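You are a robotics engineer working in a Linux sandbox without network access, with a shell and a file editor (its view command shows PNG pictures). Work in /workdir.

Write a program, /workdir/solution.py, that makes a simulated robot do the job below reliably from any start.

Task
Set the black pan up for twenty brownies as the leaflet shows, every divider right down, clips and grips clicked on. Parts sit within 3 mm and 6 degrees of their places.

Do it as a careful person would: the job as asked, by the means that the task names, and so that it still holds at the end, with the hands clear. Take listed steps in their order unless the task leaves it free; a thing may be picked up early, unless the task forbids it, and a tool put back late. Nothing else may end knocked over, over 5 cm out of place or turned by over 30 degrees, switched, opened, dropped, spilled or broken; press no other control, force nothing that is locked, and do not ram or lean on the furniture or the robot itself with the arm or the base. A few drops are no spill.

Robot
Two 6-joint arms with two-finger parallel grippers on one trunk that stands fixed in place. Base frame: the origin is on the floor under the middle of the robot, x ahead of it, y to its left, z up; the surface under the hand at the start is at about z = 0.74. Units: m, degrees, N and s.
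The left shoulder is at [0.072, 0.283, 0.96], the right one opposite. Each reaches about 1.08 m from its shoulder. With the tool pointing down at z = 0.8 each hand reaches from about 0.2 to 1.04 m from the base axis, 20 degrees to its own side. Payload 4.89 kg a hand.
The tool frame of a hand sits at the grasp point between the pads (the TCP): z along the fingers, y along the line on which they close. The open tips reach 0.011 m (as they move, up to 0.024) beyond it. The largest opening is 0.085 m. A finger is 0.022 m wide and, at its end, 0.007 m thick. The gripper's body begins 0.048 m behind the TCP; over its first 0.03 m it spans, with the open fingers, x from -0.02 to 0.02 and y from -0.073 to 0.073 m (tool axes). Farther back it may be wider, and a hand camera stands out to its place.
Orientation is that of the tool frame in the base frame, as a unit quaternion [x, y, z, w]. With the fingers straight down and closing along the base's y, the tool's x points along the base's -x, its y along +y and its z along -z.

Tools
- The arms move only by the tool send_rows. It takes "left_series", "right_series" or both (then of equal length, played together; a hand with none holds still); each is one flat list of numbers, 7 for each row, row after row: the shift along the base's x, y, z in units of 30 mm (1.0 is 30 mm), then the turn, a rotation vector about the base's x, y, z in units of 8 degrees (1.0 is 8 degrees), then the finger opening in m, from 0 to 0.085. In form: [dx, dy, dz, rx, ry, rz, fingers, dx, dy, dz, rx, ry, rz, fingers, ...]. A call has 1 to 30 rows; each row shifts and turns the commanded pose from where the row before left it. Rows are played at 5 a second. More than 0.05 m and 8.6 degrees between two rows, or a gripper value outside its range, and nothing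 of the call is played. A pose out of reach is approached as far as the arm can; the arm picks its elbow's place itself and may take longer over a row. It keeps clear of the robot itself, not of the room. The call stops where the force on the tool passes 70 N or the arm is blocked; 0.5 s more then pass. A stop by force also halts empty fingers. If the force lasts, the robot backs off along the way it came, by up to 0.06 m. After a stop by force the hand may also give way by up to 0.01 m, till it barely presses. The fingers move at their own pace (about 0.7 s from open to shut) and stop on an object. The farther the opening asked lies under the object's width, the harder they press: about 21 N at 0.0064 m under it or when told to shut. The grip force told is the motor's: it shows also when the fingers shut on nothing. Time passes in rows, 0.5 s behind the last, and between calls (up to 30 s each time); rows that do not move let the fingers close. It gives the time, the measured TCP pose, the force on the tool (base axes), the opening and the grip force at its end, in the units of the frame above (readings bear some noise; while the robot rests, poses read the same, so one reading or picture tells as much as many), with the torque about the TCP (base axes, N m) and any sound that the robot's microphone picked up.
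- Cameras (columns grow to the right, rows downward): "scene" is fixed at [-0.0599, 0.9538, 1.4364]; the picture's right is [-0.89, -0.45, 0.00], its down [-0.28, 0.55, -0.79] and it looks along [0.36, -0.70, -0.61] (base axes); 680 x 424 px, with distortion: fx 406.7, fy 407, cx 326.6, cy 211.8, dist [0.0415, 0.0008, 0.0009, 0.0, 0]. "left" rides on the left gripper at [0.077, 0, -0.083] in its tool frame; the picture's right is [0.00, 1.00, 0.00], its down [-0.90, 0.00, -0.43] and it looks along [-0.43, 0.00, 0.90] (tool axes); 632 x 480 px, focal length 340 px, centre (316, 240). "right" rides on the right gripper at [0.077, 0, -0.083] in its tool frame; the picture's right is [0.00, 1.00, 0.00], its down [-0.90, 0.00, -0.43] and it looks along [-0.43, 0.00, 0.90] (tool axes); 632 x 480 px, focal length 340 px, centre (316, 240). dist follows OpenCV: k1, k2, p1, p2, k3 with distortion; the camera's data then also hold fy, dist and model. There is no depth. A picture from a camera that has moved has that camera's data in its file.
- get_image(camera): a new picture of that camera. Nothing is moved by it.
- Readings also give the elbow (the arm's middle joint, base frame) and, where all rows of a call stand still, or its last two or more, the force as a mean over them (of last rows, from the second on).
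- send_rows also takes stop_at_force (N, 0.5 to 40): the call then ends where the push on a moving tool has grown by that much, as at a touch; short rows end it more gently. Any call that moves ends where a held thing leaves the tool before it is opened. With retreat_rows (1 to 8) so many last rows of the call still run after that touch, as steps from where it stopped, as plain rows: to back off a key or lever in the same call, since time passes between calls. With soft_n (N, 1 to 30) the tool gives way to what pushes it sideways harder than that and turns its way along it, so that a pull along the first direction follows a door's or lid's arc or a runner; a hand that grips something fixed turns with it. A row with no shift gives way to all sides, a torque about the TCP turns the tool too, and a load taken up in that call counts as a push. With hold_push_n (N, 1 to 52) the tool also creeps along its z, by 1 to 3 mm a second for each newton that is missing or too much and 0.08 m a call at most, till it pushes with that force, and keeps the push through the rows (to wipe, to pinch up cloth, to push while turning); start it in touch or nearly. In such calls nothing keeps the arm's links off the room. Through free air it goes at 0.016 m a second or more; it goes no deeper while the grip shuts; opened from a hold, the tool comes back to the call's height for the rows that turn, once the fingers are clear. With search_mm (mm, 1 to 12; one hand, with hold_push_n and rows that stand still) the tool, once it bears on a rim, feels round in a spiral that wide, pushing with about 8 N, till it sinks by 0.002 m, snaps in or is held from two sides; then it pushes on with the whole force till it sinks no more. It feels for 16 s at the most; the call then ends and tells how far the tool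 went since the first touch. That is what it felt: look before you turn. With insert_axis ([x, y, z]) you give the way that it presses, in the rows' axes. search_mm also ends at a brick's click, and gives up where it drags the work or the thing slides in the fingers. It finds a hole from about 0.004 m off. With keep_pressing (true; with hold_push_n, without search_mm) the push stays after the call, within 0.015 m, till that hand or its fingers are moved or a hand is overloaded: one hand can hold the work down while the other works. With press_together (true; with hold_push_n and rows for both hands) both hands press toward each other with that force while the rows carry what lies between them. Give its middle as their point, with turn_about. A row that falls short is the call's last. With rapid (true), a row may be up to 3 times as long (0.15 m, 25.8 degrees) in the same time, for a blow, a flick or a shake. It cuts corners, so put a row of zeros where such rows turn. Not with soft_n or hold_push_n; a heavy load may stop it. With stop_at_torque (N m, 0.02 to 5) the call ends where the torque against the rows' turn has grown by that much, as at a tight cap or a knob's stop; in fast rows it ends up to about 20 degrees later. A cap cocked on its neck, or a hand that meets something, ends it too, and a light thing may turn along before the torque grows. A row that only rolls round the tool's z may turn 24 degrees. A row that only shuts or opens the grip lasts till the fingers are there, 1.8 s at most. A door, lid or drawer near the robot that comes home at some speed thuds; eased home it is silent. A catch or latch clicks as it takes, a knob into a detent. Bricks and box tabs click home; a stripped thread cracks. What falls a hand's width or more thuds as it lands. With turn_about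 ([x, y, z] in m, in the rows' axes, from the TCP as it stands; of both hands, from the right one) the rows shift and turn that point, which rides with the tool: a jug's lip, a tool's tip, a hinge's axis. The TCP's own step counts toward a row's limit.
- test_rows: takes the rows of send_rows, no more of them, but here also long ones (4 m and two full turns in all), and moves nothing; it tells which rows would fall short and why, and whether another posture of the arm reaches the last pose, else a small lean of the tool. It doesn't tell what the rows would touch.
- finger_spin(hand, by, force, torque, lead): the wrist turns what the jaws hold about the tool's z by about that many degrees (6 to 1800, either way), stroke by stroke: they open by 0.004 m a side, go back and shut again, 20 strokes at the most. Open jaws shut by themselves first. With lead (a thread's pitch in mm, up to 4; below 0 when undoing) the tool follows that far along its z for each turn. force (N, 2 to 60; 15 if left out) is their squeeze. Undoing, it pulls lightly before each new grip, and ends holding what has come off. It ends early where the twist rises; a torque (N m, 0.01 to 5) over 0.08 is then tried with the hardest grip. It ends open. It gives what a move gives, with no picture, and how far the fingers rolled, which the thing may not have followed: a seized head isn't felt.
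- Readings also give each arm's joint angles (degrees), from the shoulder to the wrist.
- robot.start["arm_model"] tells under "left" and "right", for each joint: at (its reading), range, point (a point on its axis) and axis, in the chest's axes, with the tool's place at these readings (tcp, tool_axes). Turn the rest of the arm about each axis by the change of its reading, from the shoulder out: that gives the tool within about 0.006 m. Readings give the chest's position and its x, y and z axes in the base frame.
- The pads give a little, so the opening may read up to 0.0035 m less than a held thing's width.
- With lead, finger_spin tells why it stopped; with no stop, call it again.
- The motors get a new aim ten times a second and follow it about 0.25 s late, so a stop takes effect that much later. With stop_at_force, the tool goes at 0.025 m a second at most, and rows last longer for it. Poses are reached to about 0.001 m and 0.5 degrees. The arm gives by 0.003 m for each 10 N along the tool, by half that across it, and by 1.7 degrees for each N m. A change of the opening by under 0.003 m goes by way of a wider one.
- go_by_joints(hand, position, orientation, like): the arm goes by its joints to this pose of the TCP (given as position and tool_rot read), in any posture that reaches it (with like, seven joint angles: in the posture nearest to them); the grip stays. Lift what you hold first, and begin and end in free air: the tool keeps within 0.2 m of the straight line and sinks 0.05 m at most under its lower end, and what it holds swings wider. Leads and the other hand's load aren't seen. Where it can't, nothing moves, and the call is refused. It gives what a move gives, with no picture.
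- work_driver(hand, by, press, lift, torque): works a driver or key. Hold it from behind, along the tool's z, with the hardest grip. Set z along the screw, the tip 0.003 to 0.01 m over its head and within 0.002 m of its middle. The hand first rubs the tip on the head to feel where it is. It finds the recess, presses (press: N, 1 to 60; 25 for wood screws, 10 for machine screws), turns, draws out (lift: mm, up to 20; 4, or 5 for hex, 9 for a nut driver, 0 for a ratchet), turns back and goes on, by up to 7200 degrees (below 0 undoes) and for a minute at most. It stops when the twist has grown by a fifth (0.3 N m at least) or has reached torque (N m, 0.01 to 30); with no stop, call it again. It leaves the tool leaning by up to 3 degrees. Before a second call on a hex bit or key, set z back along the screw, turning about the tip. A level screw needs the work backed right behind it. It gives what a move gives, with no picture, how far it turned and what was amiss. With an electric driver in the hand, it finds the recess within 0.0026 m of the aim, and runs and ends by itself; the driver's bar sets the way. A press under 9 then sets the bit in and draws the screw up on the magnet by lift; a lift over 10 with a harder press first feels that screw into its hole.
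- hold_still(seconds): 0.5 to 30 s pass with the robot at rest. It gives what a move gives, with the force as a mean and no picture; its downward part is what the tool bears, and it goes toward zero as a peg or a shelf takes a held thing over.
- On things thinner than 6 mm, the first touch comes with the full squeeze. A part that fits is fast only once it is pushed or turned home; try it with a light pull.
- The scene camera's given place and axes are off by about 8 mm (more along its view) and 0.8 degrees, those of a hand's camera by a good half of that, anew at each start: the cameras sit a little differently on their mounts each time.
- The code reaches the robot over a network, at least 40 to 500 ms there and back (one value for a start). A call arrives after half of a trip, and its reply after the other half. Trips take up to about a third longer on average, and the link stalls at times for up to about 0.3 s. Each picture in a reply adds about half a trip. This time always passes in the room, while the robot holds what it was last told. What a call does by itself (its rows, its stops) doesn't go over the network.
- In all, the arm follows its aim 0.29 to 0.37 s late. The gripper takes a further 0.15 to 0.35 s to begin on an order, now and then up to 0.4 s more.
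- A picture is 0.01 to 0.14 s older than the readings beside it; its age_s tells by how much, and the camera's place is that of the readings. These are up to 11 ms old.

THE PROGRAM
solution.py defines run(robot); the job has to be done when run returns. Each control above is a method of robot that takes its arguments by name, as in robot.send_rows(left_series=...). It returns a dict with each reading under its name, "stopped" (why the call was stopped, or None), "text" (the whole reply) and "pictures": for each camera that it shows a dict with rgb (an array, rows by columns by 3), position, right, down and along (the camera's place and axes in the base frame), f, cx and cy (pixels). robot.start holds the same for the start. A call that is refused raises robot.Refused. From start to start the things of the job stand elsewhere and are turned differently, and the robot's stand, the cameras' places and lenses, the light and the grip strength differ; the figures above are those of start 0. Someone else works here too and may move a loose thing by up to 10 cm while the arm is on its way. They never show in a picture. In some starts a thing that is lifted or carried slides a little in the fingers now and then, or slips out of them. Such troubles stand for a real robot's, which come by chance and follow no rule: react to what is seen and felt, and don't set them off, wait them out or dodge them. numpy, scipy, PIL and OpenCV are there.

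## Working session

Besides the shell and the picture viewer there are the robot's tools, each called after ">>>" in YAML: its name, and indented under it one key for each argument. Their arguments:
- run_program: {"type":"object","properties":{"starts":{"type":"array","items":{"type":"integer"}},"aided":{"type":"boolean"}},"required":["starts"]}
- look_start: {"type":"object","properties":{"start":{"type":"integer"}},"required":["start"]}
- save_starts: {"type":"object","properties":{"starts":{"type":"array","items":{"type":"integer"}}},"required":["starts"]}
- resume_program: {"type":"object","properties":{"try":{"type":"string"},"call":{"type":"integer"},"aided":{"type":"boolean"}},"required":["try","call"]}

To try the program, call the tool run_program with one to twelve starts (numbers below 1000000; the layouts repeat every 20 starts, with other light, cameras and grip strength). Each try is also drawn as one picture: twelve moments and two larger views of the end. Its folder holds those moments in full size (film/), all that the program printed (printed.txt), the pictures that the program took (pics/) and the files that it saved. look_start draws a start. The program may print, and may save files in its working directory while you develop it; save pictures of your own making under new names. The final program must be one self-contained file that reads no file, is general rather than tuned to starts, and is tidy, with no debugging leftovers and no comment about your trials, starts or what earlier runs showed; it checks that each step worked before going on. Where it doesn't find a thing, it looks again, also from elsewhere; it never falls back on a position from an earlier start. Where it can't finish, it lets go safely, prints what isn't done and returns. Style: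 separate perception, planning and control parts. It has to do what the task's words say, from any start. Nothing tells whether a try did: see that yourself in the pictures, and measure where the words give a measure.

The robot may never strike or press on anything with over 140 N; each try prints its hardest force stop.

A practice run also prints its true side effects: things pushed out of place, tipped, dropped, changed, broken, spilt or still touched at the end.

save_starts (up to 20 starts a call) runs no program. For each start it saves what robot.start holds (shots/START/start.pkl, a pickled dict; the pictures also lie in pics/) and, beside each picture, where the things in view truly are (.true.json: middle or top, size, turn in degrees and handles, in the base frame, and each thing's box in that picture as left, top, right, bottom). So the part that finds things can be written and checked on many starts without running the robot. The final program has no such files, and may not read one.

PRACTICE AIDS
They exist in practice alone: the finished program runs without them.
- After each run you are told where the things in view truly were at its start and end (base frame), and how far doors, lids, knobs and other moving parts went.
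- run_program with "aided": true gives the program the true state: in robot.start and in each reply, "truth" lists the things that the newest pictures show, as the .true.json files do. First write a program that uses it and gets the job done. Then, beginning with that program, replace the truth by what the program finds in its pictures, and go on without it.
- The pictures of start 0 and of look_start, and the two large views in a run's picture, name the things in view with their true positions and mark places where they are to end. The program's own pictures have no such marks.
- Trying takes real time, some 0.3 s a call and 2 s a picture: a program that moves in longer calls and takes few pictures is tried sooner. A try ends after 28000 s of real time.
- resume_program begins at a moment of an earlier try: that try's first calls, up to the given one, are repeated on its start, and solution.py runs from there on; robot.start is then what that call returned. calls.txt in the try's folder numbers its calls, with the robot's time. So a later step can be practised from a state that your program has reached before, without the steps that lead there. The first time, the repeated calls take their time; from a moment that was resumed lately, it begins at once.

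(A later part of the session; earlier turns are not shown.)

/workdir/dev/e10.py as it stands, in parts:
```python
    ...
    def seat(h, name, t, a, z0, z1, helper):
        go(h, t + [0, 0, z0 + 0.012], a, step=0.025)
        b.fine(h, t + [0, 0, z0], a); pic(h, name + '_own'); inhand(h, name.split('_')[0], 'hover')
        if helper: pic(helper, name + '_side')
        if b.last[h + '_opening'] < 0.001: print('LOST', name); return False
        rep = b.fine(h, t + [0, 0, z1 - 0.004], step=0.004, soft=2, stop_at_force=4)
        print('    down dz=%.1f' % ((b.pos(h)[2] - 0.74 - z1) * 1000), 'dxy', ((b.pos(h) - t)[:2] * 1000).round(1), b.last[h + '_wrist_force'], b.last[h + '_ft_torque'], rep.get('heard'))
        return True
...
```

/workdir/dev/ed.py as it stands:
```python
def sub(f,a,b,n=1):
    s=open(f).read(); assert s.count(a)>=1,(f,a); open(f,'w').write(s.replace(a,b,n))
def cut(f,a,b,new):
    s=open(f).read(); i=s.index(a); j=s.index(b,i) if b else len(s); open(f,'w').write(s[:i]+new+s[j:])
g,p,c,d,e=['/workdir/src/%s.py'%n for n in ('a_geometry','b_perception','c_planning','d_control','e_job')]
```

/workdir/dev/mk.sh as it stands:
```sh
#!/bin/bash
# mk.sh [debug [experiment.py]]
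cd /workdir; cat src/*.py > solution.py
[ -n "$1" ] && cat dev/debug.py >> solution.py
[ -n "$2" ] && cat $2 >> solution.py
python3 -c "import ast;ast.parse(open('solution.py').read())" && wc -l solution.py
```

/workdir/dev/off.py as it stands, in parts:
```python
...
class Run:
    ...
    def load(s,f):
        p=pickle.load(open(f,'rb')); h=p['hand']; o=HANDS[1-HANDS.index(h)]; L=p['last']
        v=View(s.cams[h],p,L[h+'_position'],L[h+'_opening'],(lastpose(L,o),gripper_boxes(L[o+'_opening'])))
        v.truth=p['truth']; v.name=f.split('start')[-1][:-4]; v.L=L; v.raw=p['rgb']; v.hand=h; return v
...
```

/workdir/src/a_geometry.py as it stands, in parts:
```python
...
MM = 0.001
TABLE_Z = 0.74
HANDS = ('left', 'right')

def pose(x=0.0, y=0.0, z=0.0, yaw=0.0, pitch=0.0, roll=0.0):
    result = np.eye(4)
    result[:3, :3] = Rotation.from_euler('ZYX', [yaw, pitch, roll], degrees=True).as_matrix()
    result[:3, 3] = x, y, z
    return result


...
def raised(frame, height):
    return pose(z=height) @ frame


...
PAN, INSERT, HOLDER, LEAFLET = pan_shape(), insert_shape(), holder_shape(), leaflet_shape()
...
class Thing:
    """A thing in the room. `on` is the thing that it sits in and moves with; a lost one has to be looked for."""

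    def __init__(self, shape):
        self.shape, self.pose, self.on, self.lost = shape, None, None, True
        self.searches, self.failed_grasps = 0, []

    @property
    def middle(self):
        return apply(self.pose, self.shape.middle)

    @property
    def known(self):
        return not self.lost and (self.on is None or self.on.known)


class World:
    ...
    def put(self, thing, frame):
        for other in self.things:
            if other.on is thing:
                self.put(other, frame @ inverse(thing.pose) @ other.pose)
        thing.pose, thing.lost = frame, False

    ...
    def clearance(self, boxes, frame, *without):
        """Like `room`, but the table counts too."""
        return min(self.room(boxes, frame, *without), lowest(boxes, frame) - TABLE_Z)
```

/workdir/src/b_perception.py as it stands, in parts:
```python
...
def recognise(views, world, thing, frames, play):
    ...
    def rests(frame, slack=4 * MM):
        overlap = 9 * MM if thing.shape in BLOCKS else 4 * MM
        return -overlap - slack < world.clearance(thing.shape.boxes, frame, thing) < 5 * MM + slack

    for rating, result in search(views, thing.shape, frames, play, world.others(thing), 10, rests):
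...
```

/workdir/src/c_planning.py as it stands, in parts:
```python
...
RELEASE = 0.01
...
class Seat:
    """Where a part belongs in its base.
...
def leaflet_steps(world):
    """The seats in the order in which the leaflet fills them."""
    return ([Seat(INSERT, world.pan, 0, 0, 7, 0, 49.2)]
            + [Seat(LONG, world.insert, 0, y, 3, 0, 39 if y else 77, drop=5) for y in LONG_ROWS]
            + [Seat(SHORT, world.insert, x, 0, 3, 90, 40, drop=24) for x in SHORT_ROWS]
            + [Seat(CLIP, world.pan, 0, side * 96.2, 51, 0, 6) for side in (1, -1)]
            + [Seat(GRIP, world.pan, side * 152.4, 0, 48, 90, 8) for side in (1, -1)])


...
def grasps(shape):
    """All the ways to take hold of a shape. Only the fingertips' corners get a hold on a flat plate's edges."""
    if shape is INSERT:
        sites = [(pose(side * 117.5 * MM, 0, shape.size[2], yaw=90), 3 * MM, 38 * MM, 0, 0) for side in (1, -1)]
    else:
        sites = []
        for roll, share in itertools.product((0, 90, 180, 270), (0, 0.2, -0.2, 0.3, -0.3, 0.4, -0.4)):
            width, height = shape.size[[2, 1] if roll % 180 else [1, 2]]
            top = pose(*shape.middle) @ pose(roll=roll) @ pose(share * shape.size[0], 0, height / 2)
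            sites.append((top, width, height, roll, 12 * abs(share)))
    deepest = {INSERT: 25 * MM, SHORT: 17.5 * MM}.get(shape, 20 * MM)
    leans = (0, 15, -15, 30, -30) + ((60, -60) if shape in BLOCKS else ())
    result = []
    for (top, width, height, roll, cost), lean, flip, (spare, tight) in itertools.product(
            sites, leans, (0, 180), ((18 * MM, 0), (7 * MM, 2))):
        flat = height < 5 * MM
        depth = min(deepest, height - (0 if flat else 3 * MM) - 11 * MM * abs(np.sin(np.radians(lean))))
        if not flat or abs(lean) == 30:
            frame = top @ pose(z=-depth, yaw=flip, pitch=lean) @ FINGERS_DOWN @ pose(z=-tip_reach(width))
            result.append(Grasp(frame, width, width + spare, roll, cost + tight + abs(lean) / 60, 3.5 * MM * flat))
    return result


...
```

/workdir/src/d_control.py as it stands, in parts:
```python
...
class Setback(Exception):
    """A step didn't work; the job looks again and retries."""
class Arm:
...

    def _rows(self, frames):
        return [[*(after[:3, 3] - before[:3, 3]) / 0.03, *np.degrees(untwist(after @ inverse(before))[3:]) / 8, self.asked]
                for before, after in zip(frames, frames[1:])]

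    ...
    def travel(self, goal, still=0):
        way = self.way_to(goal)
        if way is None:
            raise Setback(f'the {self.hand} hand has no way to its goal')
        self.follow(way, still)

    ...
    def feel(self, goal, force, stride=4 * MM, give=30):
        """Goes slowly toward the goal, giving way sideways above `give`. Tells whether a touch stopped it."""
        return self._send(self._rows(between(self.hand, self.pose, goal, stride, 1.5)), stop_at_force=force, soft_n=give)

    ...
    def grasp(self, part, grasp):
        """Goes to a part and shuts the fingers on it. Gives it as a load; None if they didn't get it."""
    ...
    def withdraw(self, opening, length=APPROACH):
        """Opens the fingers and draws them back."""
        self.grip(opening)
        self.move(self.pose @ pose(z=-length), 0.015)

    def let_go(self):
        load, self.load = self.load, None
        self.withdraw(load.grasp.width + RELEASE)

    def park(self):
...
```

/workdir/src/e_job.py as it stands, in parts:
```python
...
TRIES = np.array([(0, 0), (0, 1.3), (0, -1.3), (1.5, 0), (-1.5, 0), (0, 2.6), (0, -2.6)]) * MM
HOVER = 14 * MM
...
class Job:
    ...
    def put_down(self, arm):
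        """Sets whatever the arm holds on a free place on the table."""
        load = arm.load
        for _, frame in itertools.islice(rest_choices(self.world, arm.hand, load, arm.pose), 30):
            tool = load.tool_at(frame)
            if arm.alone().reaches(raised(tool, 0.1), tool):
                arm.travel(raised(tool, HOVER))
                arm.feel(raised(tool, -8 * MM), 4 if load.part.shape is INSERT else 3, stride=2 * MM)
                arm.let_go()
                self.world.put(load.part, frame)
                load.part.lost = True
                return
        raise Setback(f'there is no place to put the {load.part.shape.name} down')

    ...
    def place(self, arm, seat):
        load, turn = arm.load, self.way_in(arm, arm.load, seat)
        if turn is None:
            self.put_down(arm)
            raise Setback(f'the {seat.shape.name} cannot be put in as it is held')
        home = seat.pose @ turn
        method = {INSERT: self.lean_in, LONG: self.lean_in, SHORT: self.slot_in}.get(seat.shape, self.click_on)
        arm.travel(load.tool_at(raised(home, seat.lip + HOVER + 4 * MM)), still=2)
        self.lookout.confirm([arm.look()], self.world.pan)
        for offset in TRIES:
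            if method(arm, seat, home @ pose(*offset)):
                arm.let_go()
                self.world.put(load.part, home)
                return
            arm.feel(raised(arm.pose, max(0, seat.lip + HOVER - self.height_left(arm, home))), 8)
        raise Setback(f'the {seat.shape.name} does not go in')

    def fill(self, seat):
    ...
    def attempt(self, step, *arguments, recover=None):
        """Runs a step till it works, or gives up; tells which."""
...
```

```bash
cd /workdir; awk '$1>680 && $1<745' runs/030_start33/log.txt | cut -c1-170; python3 - <<'E'
exec(open('/workdir/dev/ed.py').read())
sub(c,"{INSERT: 25 * MM,","{INSERT: 34 * MM,")
sub(c,"Seat(INSERT, world.pan, 0, 0, 7, 0, 49.2)","Seat(INSERT, world.pan, 0, 0, 7, 0, 49.2, drop=5)")
sub(d,'''    def _rows(self, frames):''','''    @property
    def load_askew(self):
        """Whether the part has tipped in the fingers, which prises them open."""
        return self.opening > self.load.grasp.width + 1.3 * MM

    def _rows(self, frames):''')
sub(e,'''        for offset in TRIES:
            if method(arm, seat, home @ pose(*offset)):
''','''        for offset in TRIES:
            if arm.load_askew:
                break
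            if method(arm, seat, home @ pose(*offset)):
''')
sub(e,'''        raise Setback(f'the {seat.shape.name} does not go in')
''','''        self.back_out(arm)
        raise Setback(f'the {seat.shape.name} does not go in')

    def back_out(self, arm):
        """Lifts a part well clear of the pan; one that hangs askew is not carried but lowered till it rests, and let go."""
        if arm.load_askew:
            arm.feel(raised(arm.pose, -0.08), 4, give=2)
            arm.let_go().lost = True
        else:
            arm.feel(raised(arm.pose, 0.05), 8)
''')
sub(d,'''        load, self.load = self.load, None
        self.withdraw(load.grasp.width + RELEASE)
''','''        """Releases the part and gives it."""
        load, self.load = self.load, None
        self.withdraw(load.grasp.width + RELEASE)
        return load.part
''')
sub(e,'''                arm.let_go()
                self.world.put(load.part, home)
''','''                self.world.put(arm.let_go(), home)
''')
sub(e,'''                arm.travel(raised(tool, HOVER))
                arm.feel(raised(tool, -8 * MM), 4 if load.part.shape is INSERT else 3, stride=2 * MM)
                arm.let_go()
                self.world.put(load.part, frame)
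                load.part.lost = True
''','''                arm.travel(raised(tool, 2 * HOVER))
                arm.feel(raised(tool, -8 * MM), 4 if load.part.shape is INSERT else 3, stride=2 * MM)
                arm.let_go().lost = True
''')
sub(g,"TABLE_Z = 0.74\n","TABLE_Z, TABLE_NEAR_EDGE = 0.74, 0.18\n")
sub(p,"        return -overlap - slack < world.clearance(thing.shape.boxes, frame, thing) < 5 * MM + slack\n",
"        clearance = world.clearance(thing.shape.boxes, frame, thing)\n        return frame[0, 3] > TABLE_NEAR_EDGE and -overlap - slack < clearance < 5 * MM + slack\n")
E
```

```text
 683.2    pic 57 right
 683.2   correct handle grip True 1.00/125 [ 1.   0.   0.   0.  -0.  -0.1] err [-0.3  0.6  0. ] yaw -0.1 tilt 0.0/0
 687.2     settle 1.5s [-0.3  0.1 -0.3  0.1  0.1  0.1]
 690.2     feel 5 False [ 0.   0.2  0.5 -0.3 -0.2  0.1] [0.0, 0.8, -0.7] [-0.01, -0.04, -0.02]
 691.7   held True 0.022 29.1 [-0.   0.  -0.5  0.   0.2  0. ] [0.1, 0.2, 0.4]
 691.7    pic 58 right
 691.7   confirm handle grip 0.93/76 err [ 0.5 -0.2  0.1] yaw -0.2 tilt 0.3/0
 694.4     feel 15 False [-0.1 -0.3  0.4  0.   0.   0. ] [-0.3, 0.0, 0.3] [-0.01, 0.02, 0.0]
 701.3    pic 59 right
 701.3   confirm pan 0.98/62 err [-0.   0.2  2.3] yaw 0.1 tilt 0.0/0
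 705.8     settle 4.5s [ 0.  -0.3 -0.   0.2  0.   0.2]
 708.9     feel 9 True [ -0.6   0.4 -14.6   0.5   0.    0.2] [0.4, -0.2, 0.1] [-0.02, 0.04, 0.03]
 710.0     feel 15 False [ 0.1 -0.   0.2 -0.1  0.   0. ] [0.1, -0.2, -0.3] [0.02, 0.02, -0.02]
 712.7     feel 4 False [-0.2  0.1 -0.4  0.   0.   0. ] [-1.1, 0.4, -0.7] [-0.01, -0.02, -0.03]
 712.7   click_on False [ 0.7  0.3 16.8 -0.3  0.  -0.2] 
 713.9     feel 8 False [ 0.1 -0.4  0.1  0.   0.   0. ] [-0.5, 0.2, 0.2] [0.01, 0.0, 0.02]
 717.8     settle 3.9s [ 0.  -0.2 -0.3  0.2  0.   0.2]
 720.8     feel 9 True [ -0.5  -0.9 -15.2   0.2   0.    0.2] [0.3, -1.0, 0.0] [-0.05, 0.0, -0.01]
 721.9     feel 15 False [ 0.2  0.1  0.2 -0.1  0.1 -0. ] [-0.3, -1.1, -0.6] [-0.02, -0.01, 0.04]
 724.6     feel 4 False [-0.1 -0.1 -0.6  0.1 -0.  -0. ] [-0.2, 0.4, 0.2] [0.0, 0.01, -0.01]
 724.6   click_on False [ 0.3 -1.  17.6 -0.2  0.2 -0.2] 
 725.9     feel 8 False [-0.1  0.1  0.5  0.   0.   0. ] [-0.3, 1.4, -0.2] [-0.01, -0.01, -0.04]
 727.1     settle 1.2s [ 0.1  0.4 -0.3  0.2  0.   0.2]
 730.8     feel 9 True [-0.   0.7 -8.4 -0.1  0.   0.2] [-0.4, 0.0, 0.8] [0.04, -0.02, -0.01]
 730.8   click_on True [-0.   0.8  0.4  0.1  0.  -0.2] snap
 738.9    pic 60 right
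 738.9   correct pan True 1.00/133 [-0.   0.2 -0.  -0.  -0.  -0. ] err [-0.3  0.2  2.3] yaw 0.1 tilt 0.0/0
 738.9   correct insert True 0.94/217 [-0.8  0.2 -0.   0.   0.   0. ] err [-0.7 -0.5 -0. ] yaw 0.1 tilt 0.0/0
 738.9   confirm handle grip 0.97/121 err [ 0.4  0.8 -0. ] yaw 0.1 tilt 0.0/0
 738.9 == check
```

```bash
cd /workdir; cat > dev/x_ins.py <<'E'

def experiment(job, robot):
    job.attempt(job.lookout.survey)
    globals()['ATTEMPTS'] = 3
    print(job.attempt(job.fill, job.seats[0], recover=job.recover))
E
dev/mk.sh d dev/x_ins.py
```

```text
1796 solution.py
```

>>> run_program:
  starts: [30,0,3,9,41,44,45,46]
  aided: true

```text
start 30: the program ran to its end; ended at 163 s after 85 calls; force stops 0; side effects: none; picture: runs/031_start30/film.png
truly, at the start (base frame, m): square-cornered baking pan middle [0.497, 0.207, 0.768], turned -91.0 degrees; lifting insert middle [0.484, 0.579, 0.78], turned -170.0 degrees; long divider middle [0.615, -0.153, 0.768], turned -83.0 degrees; long divider middle [0.648, -0.149, 0.768], turned -83.0 degrees; long divider middle [0.681, -0.145, 0.768], turned -83.0 degrees; short divider middle [0.484, -0.168, 0.768], turned -83.0 degrees; short divider middle [0.517, -0.164, 0.768], turned -83.0 degrees; short divider middle [0.55, -0.16, 0.768], turned -83.0 degrees; short divider middle [0.582, -0.157, 0.768], turned -83.0 degrees; rim clip middle [0.354, 0.266, 0.748], turned -110.0 degrees; handle grip middle [0.431, 0.423, 0.749], turned 96.0 degrees; rim clip middle [0.309, 0.162, 0.748], turned -17.0 degrees; handle grip middle [0.369, -0.059, 0.749], turned 143.0 degrees; leaflet middle [0.737, 0.237, 0.873], turned -87.0 degrees; strip holder middle [0.582, -0.157, 0.751],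 turned -83.0 degrees
truly, at the end (base frame, m): square-cornered baking pan middle [0.497, 0.207, 0.768], turned -91.0 degrees; lifting insert middle [0.497, 0.207, 0.787], turned 89.0 degrees; long divider middle [0.615, -0.153, 0.768], turned -83.0 degrees; long divider middle [0.648, -0.149, 0.768], turned -83.0 degrees; long divider middle [0.681, -0.145, 0.768], turned -83.0 degrees; short divider middle [0.484, -0.168, 0.768], turned -83.0 degrees; short divider middle [0.517, -0.164, 0.768], turned -83.0 degrees; short divider middle [0.55, -0.16, 0.768], turned -83.0 degrees; short divider middle [0.582, -0.157, 0.768], turned -83.0 degrees; rim clip middle [0.354, 0.266, 0.748], turned -110.0 degrees; handle grip middle [0.431, 0.423, 0.749], turned 96.0 degrees; rim clip middle [0.309, 0.162, 0.748], turned -17.0 degrees; handle grip middle [0.369, -0.059, 0.749], turned 143.0 degrees; leaflet middle [0.737, 0.237, 0.873], turned -87.0 degrees; strip holder middle [0.582, -0.157, 0.751], turned -83.0 degrees
True

start 0: the program ran to its end; ended at 150 s after 78 calls; force stops 0; side effects: none; picture: runs/031_start0/film.png
truly, at the start (base frame, m): square-cornered baking pan middle [0.481, 0.126, 0.768], turned -94.0 degrees; lifting insert middle [0.419, 0.584, 0.78], turned 31.0 degrees; long divider middle [0.437, -0.198, 0.768], turned -77.0 degrees; long divider middle [0.469, -0.19, 0.768], turned -77.0 degrees; long divider middle [0.501, -0.183, 0.768], turned -77.0 degrees; short divider middle [0.309, -0.229, 0.768], turned -77.0 degrees; short divider middle [0.341, -0.221, 0.768], turned -77.0 degrees; short divider middle [0.373, -0.213, 0.768], turned -77.0 degrees; short divider middle [0.405, -0.206,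 0.768], turned -77.0 degrees; rim clip middle [0.288, 0.225, 0.748], turned -68.0 degrees; handle grip middle [0.318, 0.314, 0.749], turned 180.0 degrees; rim clip middle [0.316, 0.146, 0.748], turned -156.0 degrees; handle grip middle [0.307, -0.037, 0.749], turned -134.0 degrees; leaflet middle [0.736, 0.079, 0.873], turned -92.0 degrees; strip holder middle [0.405, -0.206, 0.751], turned -77.0 degrees
truly, at the end (base frame, m): square-cornered baking pan middle [0.481, 0.126, 0.768], turned -94.0 degrees; lifting insert middle [0.481, 0.126, 0.787], turned -94.0 degrees; long divider middle [0.437, -0.198, 0.768], turned -77.0 degrees; long divider middle [0.469, -0.19, 0.768], turned -77.0 degrees; long divider middle [0.501, -0.183, 0.768], turned -77.0 degrees; short divider middle [0.309, -0.229, 0.768], turned -77.0 degrees; short divider middle [0.341, -0.221, 0.768], turned -77.0 degrees; short divider middle [0.373, -0.213, 0.768], turned -77.0 degrees; short divider middle [0.405, -0.206, 0.768], turned -77.0 degrees; rim clip middle [0.288, 0.225, 0.748], turned -68.0 degrees; handle grip middle [0.318, 0.314, 0.749], turned 180.0 degrees; rim clip middle [0.316, 0.146, 0.748], turned -156.0 degrees; handle grip middle [0.307, -0.037, 0.749], turned -134.0 degrees; leaflet middle [0.736, 0.079, 0.873], turned -92.0 degrees; strip holder middle [0.405, -0.206, 0.751], turned -77.0 degrees
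True

start 3: the program ran to its end; ended at 144 s after 78 calls; force stops 0; side effects: none; picture: runs/031_start3/film.png
truly, at the start (base frame, m): square-cornered baking pan middle [0.543, 0.161, 0.768], turned -89.0 degrees; lifting insert middle [0.505, 0.515, 0.78], turned 34.0 degrees; long divider middle [0.426, -0.18, 0.768], turned -71.0 degrees; long divider middle [0.457, -0.169, 0.768], turned -71.0 degrees; long divider middle [0.488, -0.159, 0.768], turned -71.0 degrees; short divider middle [0.301, -0.222, 0.768], turned -71.0 degrees; short divider middle [0.332, -0.211, 0.768], turned -71.0 degrees; short divider middle [0.363, -0.201, 0.768], turned -71.0 degrees; short divider middle [0.395, -0.19, 0.768], turned -71.0 degrees; rim clip middle [0.399, 0.113, 0.748], turned 57.0 degrees; handle grip middle [0.318, 0.319, 0.749], turned 88.0 degrees; rim clip middle [0.28, 0.165, 0.748], turned -81.0 degrees; handle grip middle [0.354, -0.008, 0.749], turned -79.0 degrees; strip holder middle [0.395, -0.19, 0.751], turned -71.0 degrees; leaflet middle [0.803, 0.126, 0.873], turned -90.0 degrees
truly, at the end (base frame, m): square-cornered baking pan middle [0.543, 0.161, 0.768], turned -89.0 degrees; lifting insert middle [0.544, 0.161, 0.787], turned 91.0 degrees; long divider middle [0.426, -0.18, 0.768], turned -71.0 degrees; long divider middle [0.457, -0.169, 0.768], turned -71.0 degrees; long divider middle [0.488, -0.159, 0.768], turned -71.0 degrees; short divider middle [0.301, -0.222, 0.768], turned -71.0 degrees; short divider middle [0.332, -0.211, 0.768], turned -71.0 degrees; short divider middle [0.363, -0.201, 0.768], turned -71.0 degrees; short divider middle [0.395, -0.19, 0.768], turned -71.0 degrees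; rim clip middle [0.399, 0.113, 0.748], turned 57.0 degrees; handle grip middle [0.318, 0.319, 0.749], turned 88.0 degrees; rim clip middle [0.28, 0.165, 0.748], turned -81.0 degrees; handle grip middle [0.354, -0.008, 0.749], turned -79.0 degrees; leaflet middle [0.803, 0.126, 0.873], turned -90.0 degrees; strip holder middle [0.395, -0.19, 0.751], turned -71.0 degrees
True

start 9: the program ran to its end; ended at 149 s after 76 calls; force stops 0; side effects: none; picture: runs/031_start9/film.png
truly, at the start (base frame, m): square-cornered baking pan middle [0.444, 0.137, 0.768], turned -97.0 degrees; lifting insert middle [0.462, 0.461, 0.78], turned 179.0 degrees; long divider middle [0.526, -0.206, 0.768], turned -84.0 degrees; long divider middle [0.559, -0.203, 0.768], turned -84.0 degrees; long divider middle [0.592, -0.199, 0.768], turned -84.0 degrees; short divider middle [0.395, -0.219, 0.768], turned -84.0 degrees; short divider middle [0.428, -0.216, 0.768], turned -84.0 degrees; short divider middle [0.461, -0.213, 0.768], turned -84.0 degrees; short divider middle [0.493, -0.209, 0.768], turned -84.0 degrees; rim clip middle [0.251, 0.21, 0.748], turned -50.0 degrees; handle grip middle [0.246, 0.302, 0.749], turned -71.0 degrees; rim clip middle [0.232, 0.128, 0.748], turned 178.0 degrees; handle grip middle [0.337, -0.1, 0.749], turned 1.0 degrees; leaflet middle [0.737, 0.163, 0.873], turned -86.0 degrees; strip holder middle [0.493, -0.209, 0.751], turned -84.0 degrees
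truly, at the end (base frame, m): square-cornered baking pan middle [0.444, 0.137, 0.768], turned -97.0 degrees; lifting insert middle [0.444, 0.136, 0.787], turned 83.0 degrees; long divider middle [0.526, -0.206, 0.768], turned -84.0 degrees; long divider middle [0.559, -0.203, 0.768], turned -84.0 degrees; long divider middle [0.592, -0.199, 0.768], turned -84.0 degrees; short divider middle [0.395, -0.219, 0.768], turned -84.0 degrees; short divider middle [0.428, -0.216, 0.768], turned -84.0 degrees; short divider middle [0.461, -0.213, 0.768], turned -84.0 degrees; short divider middle [0.493, -0.209, 0.768], turned -84.0 degrees; rim clip middle [0.251, 0.21, 0.748], turned -50.0 degrees; handle grip middle [0.246, 0.302, 0.749], turned -71.0 degrees; rim clip middle [0.232, 0.128, 0.748], turned 178.0 degrees; handle grip middle [0.337, -0.1, 0.749], turned 1.0 degrees; leaflet middle [0.737, 0.163, 0.873], turned -86.0 degrees; strip holder middle [0.493, -0.209, 0.751], turned -84.0 degrees
True

start 41: the program ran to its end; ended at 296 s after 148 calls; force stops 0; side effects: none; picture: runs/031_start41/film.png
truly, at the start (base frame, m): square-cornered baking pan middle [0.466, 0.176, 0.768], turned -94.0 degrees; lifting insert middle [0.488, 0.582, 0.78], turned -36.0 degrees; long divider middle [0.533, -0.164, 0.768], turned -107.0 degrees; long divider middle [0.565, -0.174, 0.768], turned -107.0 degrees; long divider middle [0.596, -0.183, 0.768], turned -107.0 degrees; short divider middle [0.407, -0.126, 0.768], turned -107.0 degrees; short divider middle [0.438, -0.136, 0.768], turned -107.0 degrees; short divider middle [0.47, -0.145, 0.768], turned -107.0 degrees; short divider middle [0.502, -0.155, 0.768], turned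 -107.0 degrees; rim clip middle [0.271, 0.245, 0.748], turned -180.0 degrees; handle grip middle [0.286, 0.324, 0.749], turned -151.0 degrees; rim clip middle [0.224, 0.107, 0.748], turned 126.0 degrees; handle grip middle [0.253, 0.009, 0.749], turned 92.0 degrees; strip holder middle [0.502, -0.155, 0.751], turned -107.0 degrees; leaflet middle [0.734, 0.206, 0.873], turned -87.0 degrees
truly, at the end (base frame, m): square-cornered baking pan middle [0.466, 0.176, 0.768], turned -94.0 degrees; lifting insert middle [0.483, 0.555, 0.78], turned -45.0 degrees; long divider middle [0.533, -0.164, 0.768], turned -107.0 degrees; long divider middle [0.565, -0.174, 0.768], turned -107.0 degrees; long divider middle [0.596, -0.183, 0.768], turned -107.0 degrees; short divider middle [0.47, -0.145, 0.768], turned -107.0 degrees; short divider middle [0.502, -0.155, 0.768], turned -107.0 degrees; rim clip middle [0.271, 0.245, 0.748], turned -180.0 degrees; handle grip middle [0.286, 0.324, 0.749], turned -151.0 degrees
Setback: the insert does not go in
Setback: the insert has to be taken afresh
Setback: the insert slipped out of the fingers
False

start 44: the program ran to its end; ended at 147 s after 79 calls; force stops 0; side effects: none; picture: runs/031_start44/film.png
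truly, at the start (base frame, m): square-cornered baking pan middle [0.59, 0.146, 0.768], turned -95.0 degrees; lifting insert middle [0.577, 0.445, 0.78], turned 173.0 degrees; long divider middle [0.588, -0.231, 0.768], turned -102.0 degrees; long divider middle [0.621, -0.238, 0.768], turned -102.0 degrees; long divider middle [0.653, -0.245, 0.768], turned -102.0 degrees; short divider middle [0.459, -0.202, 0.768], turned -102.0 degrees; short divider middle [0.492, -0.209, 0.768], turned -102.0 degrees; short divider middle [0.524, -0.216, 0.768], turned -102.0 degrees; short divider middle [0.556, -0.224, 0.768], turned -102.0 degrees; rim clip middle [0.368, 0.081, 0.748], turned -2.0 degrees; handle grip middle [0.348, 0.307, 0.749], turned -86.0 degrees; rim clip middle [0.422, -0.005, 0.748], turned -112.0 degrees; handle grip middle [0.355, -0.078, 0.749], turned 10.0 degrees; strip holder middle [0.556, -0.224, 0.751], turned -102.0 degrees; leaflet middle [0.848, 0.118, 0.873], turned -90.0 degrees
truly, at the end (base frame, m): square-cornered baking pan middle [0.59, 0.146, 0.768], turned -95.0 degrees; lifting insert middle [0.591, 0.146, 0.787], turned 85.0 degrees; long divider middle [0.588, -0.231, 0.768], turned -102.0 degrees; long divider middle [0.621, -0.238, 0.768], turned -102.0 degrees; long divider middle [0.653, -0.245, 0.768], turned -102.0 degrees; short divider middle [0.459, -0.202, 0.768], turned -102.0 degrees; short divider middle [0.492, -0.209, 0.768], turned -102.0 degrees; short divider middle [0.524, -0.216, 0.768], turned -102.0 degrees; short divider middle [0.556, -0.224, 0.768], turned -102.0 degrees; rim clip middle [0.368, 0.081, 0.748], turned -2.0 degrees; handle grip middle [0.348, 0.307, 0.749], turned -86.0 degrees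; rim clip middle [0.422, -0.005, 0.748], turned -112.0 degrees; handle grip middle [0.355, -0.078, 0.749], turned 10.0 degrees; leaflet middle [0.848, 0.118, 0.873], turned -90.0 degrees; strip holder middle [0.556, -0.224, 0.751], turned -102.0 degrees
True

start 45: the program ran to its end; ended at 145 s after 79 calls; force stops 0; side effects: none; picture: runs/031_start45/film.png
truly, at the start (base frame, m): square-cornered baking pan middle [0.446, 0.125, 0.768], turned -93.0 degrees; lifting insert middle [0.449, 0.552, 0.78], turned 104.0 degrees; long divider middle [0.362, -0.202, 0.768], turned -88.0 degrees; long divider middle [0.395, -0.2, 0.768], turned -88.0 degrees; long divider middle [0.428, -0.199, 0.768], turned -88.0 degrees; short divider middle [0.23, -0.207, 0.768], turned -88.0 degrees; short divider middle [0.263, -0.206, 0.768], turned -88.0 degrees; short divider middle [0.296, -0.204, 0.768], turned -88.0 degrees; short divider middle [0.329, -0.203, 0.768], turned -88.0 degrees; rim clip middle [0.283, 0.193, 0.748], turned -77.0 degrees; handle grip middle [0.371, 0.378, 0.749], turned -101.0 degrees; rim clip middle [0.274, 0.077, 0.748], turned -139.0 degrees; handle grip middle [0.266, -0.06, 0.749], turned -100.0 degrees; strip holder middle [0.329, -0.203, 0.751], turned -88.0 degrees; leaflet middle [0.744, 0.053, 0.873], turned -95.0 degrees
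truly, at the end (base frame, m): square-cornered baking pan middle [0.446, 0.125, 0.768], turned -93.0 degrees; lifting insert middle [0.446, 0.124, 0.787], turned 87.0 degrees; long divider middle [0.362, -0.202, 0.768], turned -88.0 degrees; long divider middle [0.395, -0.2, 0.768], turned -88.0 degrees; long divider middle [0.428, -0.199, 0.768], turned -88.0 degrees; short divider middle [0.23, -0.207, 0.768], turned -88.0 degrees; short divider middle [0.263, -0.206, 0.768], turned -88.0 degrees; short divider middle [0.296, -0.204, 0.768], turned -88.0 degrees; short divider middle [0.329, -0.203, 0.768], turned -88.0 degrees; rim clip middle [0.283, 0.193, 0.748], turned -77.0 degrees; handle grip middle [0.371, 0.378, 0.749], turned -101.0 degrees; rim clip middle [0.274, 0.077, 0.748], turned -139.0 degrees; handle grip middle [0.266, -0.06, 0.749], turned -100.0 degrees; leaflet middle [0.744, 0.053, 0.873], turned -95.0 degrees; strip holder middle [0.329, -0.203, 0.751], turned -88.0 degrees
True

start 46: the program ran to its end; ended at 153 s after 75 calls; force stops 0; side effects: none; picture: runs/031_start46/film.png
truly, at the start (base frame, m): square-cornered baking pan middle [0.551, 0.18, 0.768], turned -87.0 degrees; lifting insert middle [0.511, 0.532, 0.78], turned 73.0 degrees; long divider middle [0.589, -0.156, 0.768], turned -85.0 degrees; long divider middle [0.622, -0.153, 0.768], turned -85.0 degrees; long divider middle [0.654, -0.15, 0.768], turned -85.0 degrees; short divider middle [0.457, -0.168, 0.768], turned -85.0 degrees; short divider middle [0.49, -0.165, 0.768], turned -85.0 degrees; short divider middle [0.523, -0.162, 0.768], turned -85.0 degrees; short divider middle [0.556, -0.159, 0.768], turned -85.0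 degrees; rim clip middle [0.359, 0.198, 0.748], turned -157.0 degrees; handle grip middle [0.343, 0.299, 0.749], turned -7.0 degrees; rim clip middle [0.396, 0.026, 0.748], turned 89.0 degrees; handle grip middle [0.32, -0.024, 0.749], turned 7.0 degrees; leaflet middle [0.792, 0.21, 0.873], turned -96.0 degrees; strip holder middle [0.556, -0.159, 0.751], turned -85.0 degrees
truly, at the end (base frame, m): square-cornered baking pan middle [0.551, 0.18, 0.768], turned -87.0 degrees; lifting insert middle [0.55, 0.179, 0.787], turned 93.0 degrees; long divider middle [0.589, -0.156, 0.768], turned -85.0 degrees; long divider middle [0.622, -0.153, 0.768], turned -85.0 degrees; long divider middle [0.654, -0.15, 0.768], turned -85.0 degrees; short divider middle [0.457, -0.168, 0.768], turned -85.0 degrees; short divider middle [0.49, -0.165, 0.768], turned -85.0 degrees; short divider middle [0.523, -0.162, 0.768], turned -85.0 degrees; short divider middle [0.556, -0.159, 0.768], turned -85.0 degrees; rim clip middle [0.359, 0.198, 0.748], turned -157.0 degrees; handle grip middle [0.343, 0.299, 0.749], turned -7.0 degrees; rim clip middle [0.396, 0.026, 0.748], turned 89.0 degrees; handle grip middle [0.32, -0.024, 0.749], turned 7.0 degrees; leaflet middle [0.792, 0.21, 0.873], turned -96.0 degrees; strip holder middle [0.556, -0.159, 0.751], turned -85.0 degrees
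True
```

```bash
cd /workdir; for d in runs/031*; do echo $d; grep "lean_in\|SETB\|held\|spot.*True)" $d/log.txt | cut -c1-130; done; cat src/*.py > dev/cur.py; python3 dev/slides.py 031
```

```text
runs/031_start0
 115.2   held True 0.0027 17.0 [ 0.4  0.   0.5 -0.  -0.3  0. ] [-0.4, 0.1, 0.9]
 144.9   lean_in True [-1.3  0.2  9.2 -0.  -0.1  0. ] 
runs/031_start3
 112.9   held True 0.0028 22.4 [-0.6  0.   0.3  0.   0.   0. ] [-0.6, 0.9, 0.0]
 138.9   lean_in True [-2.  -0.3  9.4  0.   0.3  0. ] 
runs/031_start30
 110.8   held True 0.0028 20.7 [ 0.6  0.   0.2  0.  -0.4  0. ] [0.3, -0.2, -0.9]
 138.2   lean_in False [-1.2  0.3 17.  -0.  -0.2  0. ] 
 157.2   lean_in True [-0.4 -0.3  4.   0.1  0.1  0. ] 
runs/031_start41
 121.8   held True 0.0034 15.9 [ 0.2  0.  -0.5  0.  -0.1  0. ] [-1.2, -1.2, 2.8]
 143.3   lean_in False [ 0.8  0.4 56.8 -1.6 -4.9  0.2] 
 155.4   lean_in False [ 1.6  0.1 56.7 -1.6 -5.1  0.2] 
 164.2   lean_in False [-0.4 -2.7 63.3 -3.5 -3.9 -0.4] 
 172.6   lean_in False [ 0.3 -3.  63.9 -3.5 -4.  -0.2] 
 184.3   lean_in False [ 1.1  3.  56.2 -0.4 -4.8 -0.5] 
 190.9   lean_in False [ 1.5 -2.7 69.5 -3.1 -4.9 -0.2] 
 195.7   lean_in False [ 1.  -2.  69.  -3.2 -4.9 -0.2] 
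 200.3 SETBACK in fill the insert does not go in
 230.4 SETBACK in fill the insert has to be taken afresh
 250.1   spot insert True 0.96/1416 0.96/1426 err [0.5 0.4 0. ] yaw 0.5 tilt 0.0/0 21s pics [17, 18, 19, 20, 21] index 2 (0.12, Tr
 291.1   held True 0.0032 15.6 [ 0.5  0.   0.1 -0.  -0.1 -0. ] [0.5, -0.1, 0.8]
 295.9 SETBACK in move the insert slipped out of the fingers
runs/031_start44
 115.0   held True 0.003 32.8 [-0.1  0.  -0.3 -0.   0.2  0. ] [-0.5, 0.6, 0.6]
 141.9   lean_in True [-0.7 -0.1  4.3  0.2  0.   0.1] 
runs/031_start45
 111.5   held True 0.0028 31.3 [ 0.9  0.  -0.2  0.  -0.1  0. ] [-0.7, -0.1, -0.7]
 139.6   lean_in True [-2.1 -0.1  4.7  0.   0.2 -0.1] 
runs/031_start46
 119.1   held True 0.0033 24.6 [-1.2  0.   0.  -0.   0.1 -0. ] [-0.4, -0.9, 1.3]
 146.3   lean_in True [-1.2  0.1  4.3 -0.1  0.1 -0.1] 
runs/031_start9
 116.6   held True 0.0027 21.7 [ 0.   0.   0.3  0.  -0.   0. ] [-1.9, -0.8, 1.2]
 143.2   lean_in True [ 1.4  0.7  5.1  0.  -0.6  0.2] 
runs/031_start41  295.9 SETBACK in move the insert slipped out of the fingers
runs/031_start41/015.pkl insert 132 err [  1.    0.9 -16.8] tilt 2 open 3.5
runs/031_start9/015.pkl insert 126 err [-0.4 -0.  -5.3] tilt 1 open 3.3
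Counter({'insert': 8})
```

```bash
cd /workdir; awk '$1>110 && $1<157' runs/031_start41/log.txt | cut -c1-170;  awk '$1>195' runs/031_start41/log.txt | grep -v "  pic"| cut -c1-170; awk '$1>120 && $1<158' runs/031_start30/log.txt | cut -c1-170
```

```text
 111.7    pic 13 left
 111.7   correct insert True 0.90/278 [ 0.2  0.3 -0.  -0.  -0.  -0.2] err [ 0.2  0.8 -0. ] yaw 0.3 tilt 0.0/0
 117.4     settle 2.8s [-0.1 -0.2 -0.6  0.2  0.1 -0.2]
 120.1     feel 5 False [-0.2 -0.2  0.5  0.2  0.1  0.4] [0.1, 0.1, -1.3] [0.03, -0.01, -0.01]
 121.8   held True 0.0034 15.9 [ 0.2  0.  -0.5  0.  -0.1  0. ] [-1.2, -1.2, 2.8]
 121.8    pic 14 left
 121.8   confirm insert 0.89/53 err [0.1 0.3 0.5] yaw 0.0 tilt 0.2/0
 124.4     feel 15 False [ 0.5  0.6  0.4 -0.7  0.   0.1] [0.1, 0.4, -2.9] [0.22, 0.24, -0.04]
 132.1    pic 15 left
 132.1   confirm pan 0.98/81 err [ 0.2 -0.2  2.3] yaw -0.3 tilt 0.0/0
 137.3     settle 5.2s [-0.2  0.4  0.2 -0.   0.1  0.5]
 140.2     feel 2 False [-0.3  0.7  0.2 -0.2  0.1  0.1] [-1.0, 0.6, -3.2] [0.29, 0.04, -0.08]
 141.9     feel 3 False [-0.5 -0.8  0.1  0.4 -0.2 -0.3] [1.1, 1.2, -3.2] [0.34, -0.07, 0.02]
 143.3     feel 2 True [ 0.9 -0.5 -2.   0.1 -1.6 -0.2] [-0.3, -0.3, -3.8] [0.33, -0.06, -0.04]
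 143.3   lean_in False [ 0.8  0.4 56.8 -1.6 -4.9  0.2] 
 144.6     feel 8 False [-0.  -0.3 -0.  -0.  -0.1 -0.1] [-0.5, -0.4, -2.6] [0.32, 0.02, 0.01]
 149.1     settle 4.5s [ 0.3 -0.4  0.1 -0.2 -0.2 -0.4]
 152.0     feel 2 False [-0.4 -0.1 -0.2 -0.1  0.3  0.2] [0.0, -0.4, -2.8] [0.34, 0.0, 0.02]
 154.0     feel 3 True [-1.2 -0.2 -0.5 -0.1 -0.1 -0.2] [0.8, -0.8, -3.3] [0.32, -0.14, 0.02]
 155.4     feel 2 True [ 0.5  0.1 -2.4 -0.1 -1.6 -0.2] [-0.4, -0.5, -3.4] [0.34, -0.01, -0.01]
 155.4   lean_in False [ 1.6  0.1 56.7 -1.6 -5.1  0.2] 
 156.8     feel 8 False [-0.1  0.5  0.2  0.   0.   0. ] [0.3, 0.7, -3.2] [0.33, -0.01, 0.0]
 195.7     feel 2 True [ 0.1  0.8 -9.5  0.1 -0.3  0. ] [0.0, 0.3, -2.9] [0.34, 0.01, 0.02]
 195.7   lean_in False [ 1.  -2.  69.  -3.2 -4.9 -0.2] 
 196.8     feel 8 False [-0.2  0.1 -0.1  0.   0.1  0. ] [-0.4, 0.8, -3.1] [0.3, -0.01, 0.02]
 200.3     feel 8 False [ 0.2  0.1  0.7 -0.   0.  -0.1] [0.5, -0.4, -2.6] [0.31, -0.02, -0.01]
 200.3 SETBACK in fill the insert does not go in
 210.5   correct pan True 1.00/216 [ 0.2  0.  -0.   0.   0.  -0.1] err [0.2 0.  2.3] yaw -0.4 tilt 0.0/0
 210.5 == fill insert [0. 0. 7.]
 210.5  put_down left
 227.4     feel 4 True [  0.8   0.3 -21.    0.5  -0.   -0.4] [-0.9, -0.2, -1.9] [0.12, -0.03, 0.0]
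 230.4   down at [490.  550.1 794. ]
 230.4 SETBACK in fill the insert has to be taken afresh
 230.4  find insert
 250.1   spot insert True 0.96/1416 0.96/1426 err [0.5 0.4 0. ] yaw 0.5 tilt 0.0/0 21s pics [17, 18, 19, 20, 21] index 2 (0.12, True) [489.5 550.4 780. ]
 277.4   correct pan True 1.00/214 [-0.  -0.1 -0.  -0.  -0.   0. ] err [0.2 0.  2.3] yaw -0.3 tilt 0.0/0
 277.4 == fill insert [0. 0. 7.]
 277.4   choices 26 26 0.2s
 282.3   correct insert True 0.95/276 [-0.1  0.4  0.  -0.   0.  -0. ] err [0.4 0.1 0. ] yaw 0.4 tilt 0.0/0
 286.9     settle 1.5s [ 0.3 -0.4 -0.2 -0.1 -0.  -0.2]
 289.6     feel 5 False [-0.5  0.  -0.1  0.3  0.1  0.3] [0.4, 0.7, 0.2] [0.01, 0.0, -0.01]
 291.1   held True 0.0032 15.6 [ 0.5  0.   0.1 -0.  -0.1 -0. ] [0.5, -0.1, 0.8]
 291.1   confirm insert 0.89/56 err [ 0.2 -0.3  0.8] yaw 0.3 tilt 0.3/0
 293.7     feel 15 False [ 0.  -0.6  0.5 -0.8 -0.1 -0. ] [0.2, 0.4, -4.4] [0.22, 0.23, -0.01]
 295.9 SETBACK in move the insert slipped out of the fingers
 295.9 RSS 378 CPU 76
 120.6    pic 15 left
 120.6   confirm pan 0.98/81 err [-0.2  0.1  2.3] yaw -0.4 tilt 0.0/0
 125.0     settle 4.4s [ 0.2 -0.   0.8 -0.   0.2 -0.1]
 127.7     feel 2 False [ 0.3 -0.6 -0.8 -0.  -0.1 -0. ] [0.0, 0.3, -3.5] [-0.33, 0.01, -0.01]
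 129.1     feel 3 False [-0.9  0.2 -0.   0.1  0.1 -0.2] [0.0, -0.6, -2.3] [-0.31, 0.02, 0.01]
 130.6     feel 2 False [ 0.2  0.4  0.3  0.2 -0.   0.1] [0.5, 1.3, -3.2] [-0.33, 0.01, 0.05]
 133.0     feel 2.2 True [-1.1 -4.7  0.1  0.1  0.1  0.1] [0.5, 0.0, -3.2] [-0.28, 0.0, 0.01]
 135.8     feel 3 False [-0.5  0.1 -0.   0.2  0.  -0. ] [0.1, -0.4, -2.9] [-0.35, -0.04, 0.04]
 138.2     feel 4 True [ -0.3   0.1 -21.5   0.2   0.   -0. ] [-0.6, 0.5, -3.6] [-0.35, 0.0, 0.0]
 138.2   lean_in False [-1.2  0.3 17.  -0.  -0.2  0. ] 
 141.3     feel 8 False [ 0.1 -0.5  1.   0.   0.   0. ] [-0.2, -0.1, -2.4] [-0.34, 0.05, 0.01]
 143.4     settle 2.1s [-0.3  0.2 -0.2 -0.1 -0.2 -0.2]
 146.1     feel 2 False [-0.1 -0.3 -0.1 -0.1  0.1  0.3] [-0.8, -0.6, -2.2] [-0.3, -0.03, -0.02]
 147.3     feel 3 False [-0.2  0.7 -0.7 -0.   0.5 -0.2] [-1.5, 0.4, -3.3] [-0.32, 0.14, 0.18]
 148.8     feel 2 False [ 0.4 -0.   0.4  0.2 -0.4 -0.2] [-1.9, 1.0, -2.8] [-0.33, 0.19, 0.32]
 151.2     feel 2.2 True [-0.3 -4.6  0.4  0.3 -0.4  0.1] [-1.4, -1.1, -3.0] [-0.33, 0.09, 0.14]
 154.1     feel 3 False [-0.9 -0.5 -1.   0.5 -0.1 -0. ] [-1.2, -0.9, -2.3] [-0.35, 0.06, -0.01]
 157.2     feel 4 True [ 0.4 -0.9 -7.8 -0.1 -0.1 -0. ] [-0.8, 0.1, -2.4] [-0.31, -0.01, 0.01]
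 157.2   lean_in True [-0.4 -0.3  4.   0.1  0.1  0. ] 
```

```bash
cd /workdir; awk '$2>130 && $2<142' runs/031_start30/calls.txt; cp solution.py dev/keep.py; cat > solution.py <<'E'
def run(robot):
    print(robot.start['left_position'])
    for k in range(3):
        r = robot.send_rows(left_series=[0,0,-4/30,0,0,0,0]*13, stop_at_force=4, soft_n=2)
        print(r['stopped']); print(r['text'][:900])
        r = robot.send_rows(left_series=[0,0,5/30,0,0,0,0]*4)
        print(r['left_position'])
    r = robot.send_rows(left_series=[0,0,-2/30,0,0,0,0]*20, stop_at_force=4, soft_n=2)
    print(r['stopped'], r['left_position'])
E
```

```text
69 130.6 s send_rows
70 133.0 s send_rows
71 135.8 s send_rows
72 138.2 s send_rows
73 141.3 s send_rows
```

>>> resume_program:
  try: "031_start30"
  call: 71

```text
start 30: the program ran to its end; ended at 150 s after 7 calls; force stops 0; side effects: dp lifter is still touched; picture: runs/032_start30/film.png
truly, at the start (base frame, m): square-cornered baking pan middle [0.497, 0.207, 0.768], turned -91.0 degrees; lifting insert middle [0.484, 0.579, 0.78], turned -170.0 degrees; long divider middle [0.615, -0.153, 0.768], turned -83.0 degrees; long divider middle [0.648, -0.149, 0.768], turned -83.0 degrees; long divider middle [0.681, -0.145, 0.768], turned -83.0 degrees; short divider middle [0.484, -0.168, 0.768], turned -83.0 degrees; short divider middle [0.517, -0.164, 0.768], turned -83.0 degrees; short divider middle [0.55, -0.16, 0.768], turned -83.0 degrees; short divider middle [0.582, -0.157, 0.768], turned -83.0 degrees; rim clip middle [0.354, 0.266, 0.748], turned -110.0 degrees; handle grip middle [0.431, 0.423, 0.749], turned 96.0 degrees; rim clip middle [0.309, 0.162, 0.748], turned -17.0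 degrees; handle grip middle [0.369, -0.059, 0.749], turned 143.0 degrees; leaflet middle [0.737, 0.237, 0.873], turned -87.0 degrees; strip holder middle [0.582, -0.157, 0.751], turned -83.0 degrees
truly, at the end (base frame, m): square-cornered baking pan middle [0.497, 0.207, 0.768], turned -91.0 degrees; lifting insert middle [0.496, 0.208, 0.789], turned 89.0 degrees; long divider middle [0.615, -0.153, 0.768], turned -83.0 degrees; long divider middle [0.648, -0.149, 0.768], turned -83.0 degrees; long divider middle [0.681, -0.145, 0.768], turned -83.0 degrees; short divider middle [0.484, -0.168, 0.768], turned -83.0 degrees; short divider middle [0.517, -0.164, 0.768], turned -83.0 degrees; short divider middle [0.55, -0.16, 0.768], turned -83.0 degrees; short divider middle [0.582, -0.157, 0.768], turned -83.0 degrees; rim clip middle [0.354, 0.266, 0.748], turned -110.0 degrees; handle grip middle [0.431, 0.423, 0.749], turned 96.0 degrees; rim clip middle [0.309, 0.162, 0.748], turned -17.0 degrees; handle grip middle [0.369, -0.059, 0.749], turned 143.0 degrees; strip holder middle [0.582, -0.157, 0.751], turned -83.0 degrees; leaflet middle [0.737, 0.237, 0.873], turned -87.0 degrees

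stopped in row 12 (left hand): the force on the tool changed by as much as was asked; the commanded pose now lies 
[0.494, 0.091, 0.8418]
stopped in row 7 (left hand): the force on the tool changed by as much as was asked; the commanded pose now lies on the row's line, as far along as the tool got
t: 142.1
left_position: [0.4941, 0.0905, 0.821]
left_tool_rot: [0.012, 1.0, -0.001, -0.003]
left_wrist_force: [-0.2, -0.6, -1.9]
left_ft_torque: [-0.28, -0.02, -0.04]
left_opening: 0.0027
left_finger_force: 20.3
left_joint angles: [22.9, 22.7, 0.0, 114.7, 137.0, 89.8, 21.4]
left_elbow: [0.2058, 0.3511, 1.3515]
right_position: [0.4185, -0.5995, 1.0515]
right_tool_rot: [0.0, 1.0, 0.0, -0.002]
right_wrist_force: [0.6, 0.7, 0.9]
right_ft_torque: [-0.02, 0.01, 0.03]
right_opening: 0.085
right_finger_force: 0.0
right_joint angles: [-46.0, -14.4, 0.0, 115.8, 101.3, 90.2, -46.0]
right_elbow: [-0.0081, -0.3383, 1.3737]
left joints allow a turn about the tool's z of: [190.0, -150.0]
chest position: [-0.0001, 0.0001, 0.96]
chest axes: [[1.0, 0.0, 0.0], [0.0, 1.0, 0.0], [0.0, 0.0, 1.0]]
stopped in row 7 (left hand): the force on the tool changed by as much as was asked; the commanded pose now lies o
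[0.4943, 0.0903, 0.8397]
stopped in row 7 (left hand): the force on the tool changed by as much as was asked; the commanded pose now lies on the row's line, as far along as the tool got
t: 145.4
left_position: [0.4936, 0.0905, 0.821]
left_tool_rot: [0.013, 1.0, -0.001, -0.004]
left_wrist_force: [-0.1, 0.4, -1.9]
left_ft_torque: [-0.31, -0.07, 0.02]
left_opening: 0.0027
left_finger_force: 20.4
left_joint angles: [22.9, 22.7, 0.0, 114.7, 137.0, 89.8, 21.4]
left_elbow: [0.21, 0.3525, 1.3507]
right_position: [0.4184, -0.5995, 1.0515]
right_tool_rot: [0.0, 1.0, 0.0, -0.002]
right_wrist_force: [0.2, 0.2, -0.2]
right_ft_torque: [0.03, -0.03, 0.05]
right_opening: 0.085
right_finger_force: 0.0
right_joint angles: [-46.0, -14.4, 0.0, 115.8, 101.3, 90.2, -46.0]
right_elbow: [-0.0081, -0.3383, 1.3737]
left joints allow a turn about the tool's z of: [190.0, -150.0]
chest position: [-0.0001, 0.0001, 0.96]
chest axes: [[1.0, -0.0001, 0.0001], [0.0001, 1.0, 0.0], [-0.0001, 0.0, 1.0]]
stopped in row 7 (left hand): the force on the tool changed by as much as was asked; the commanded pose
[0.4938, 0.0902, 0.8407]
stopped in row 12 (left hand): the force on the tool changed by as much as was asked; the commanded pose now lies on the row's line, as far along as the tool got [0.4935, 0.0903, 0.8212]
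```

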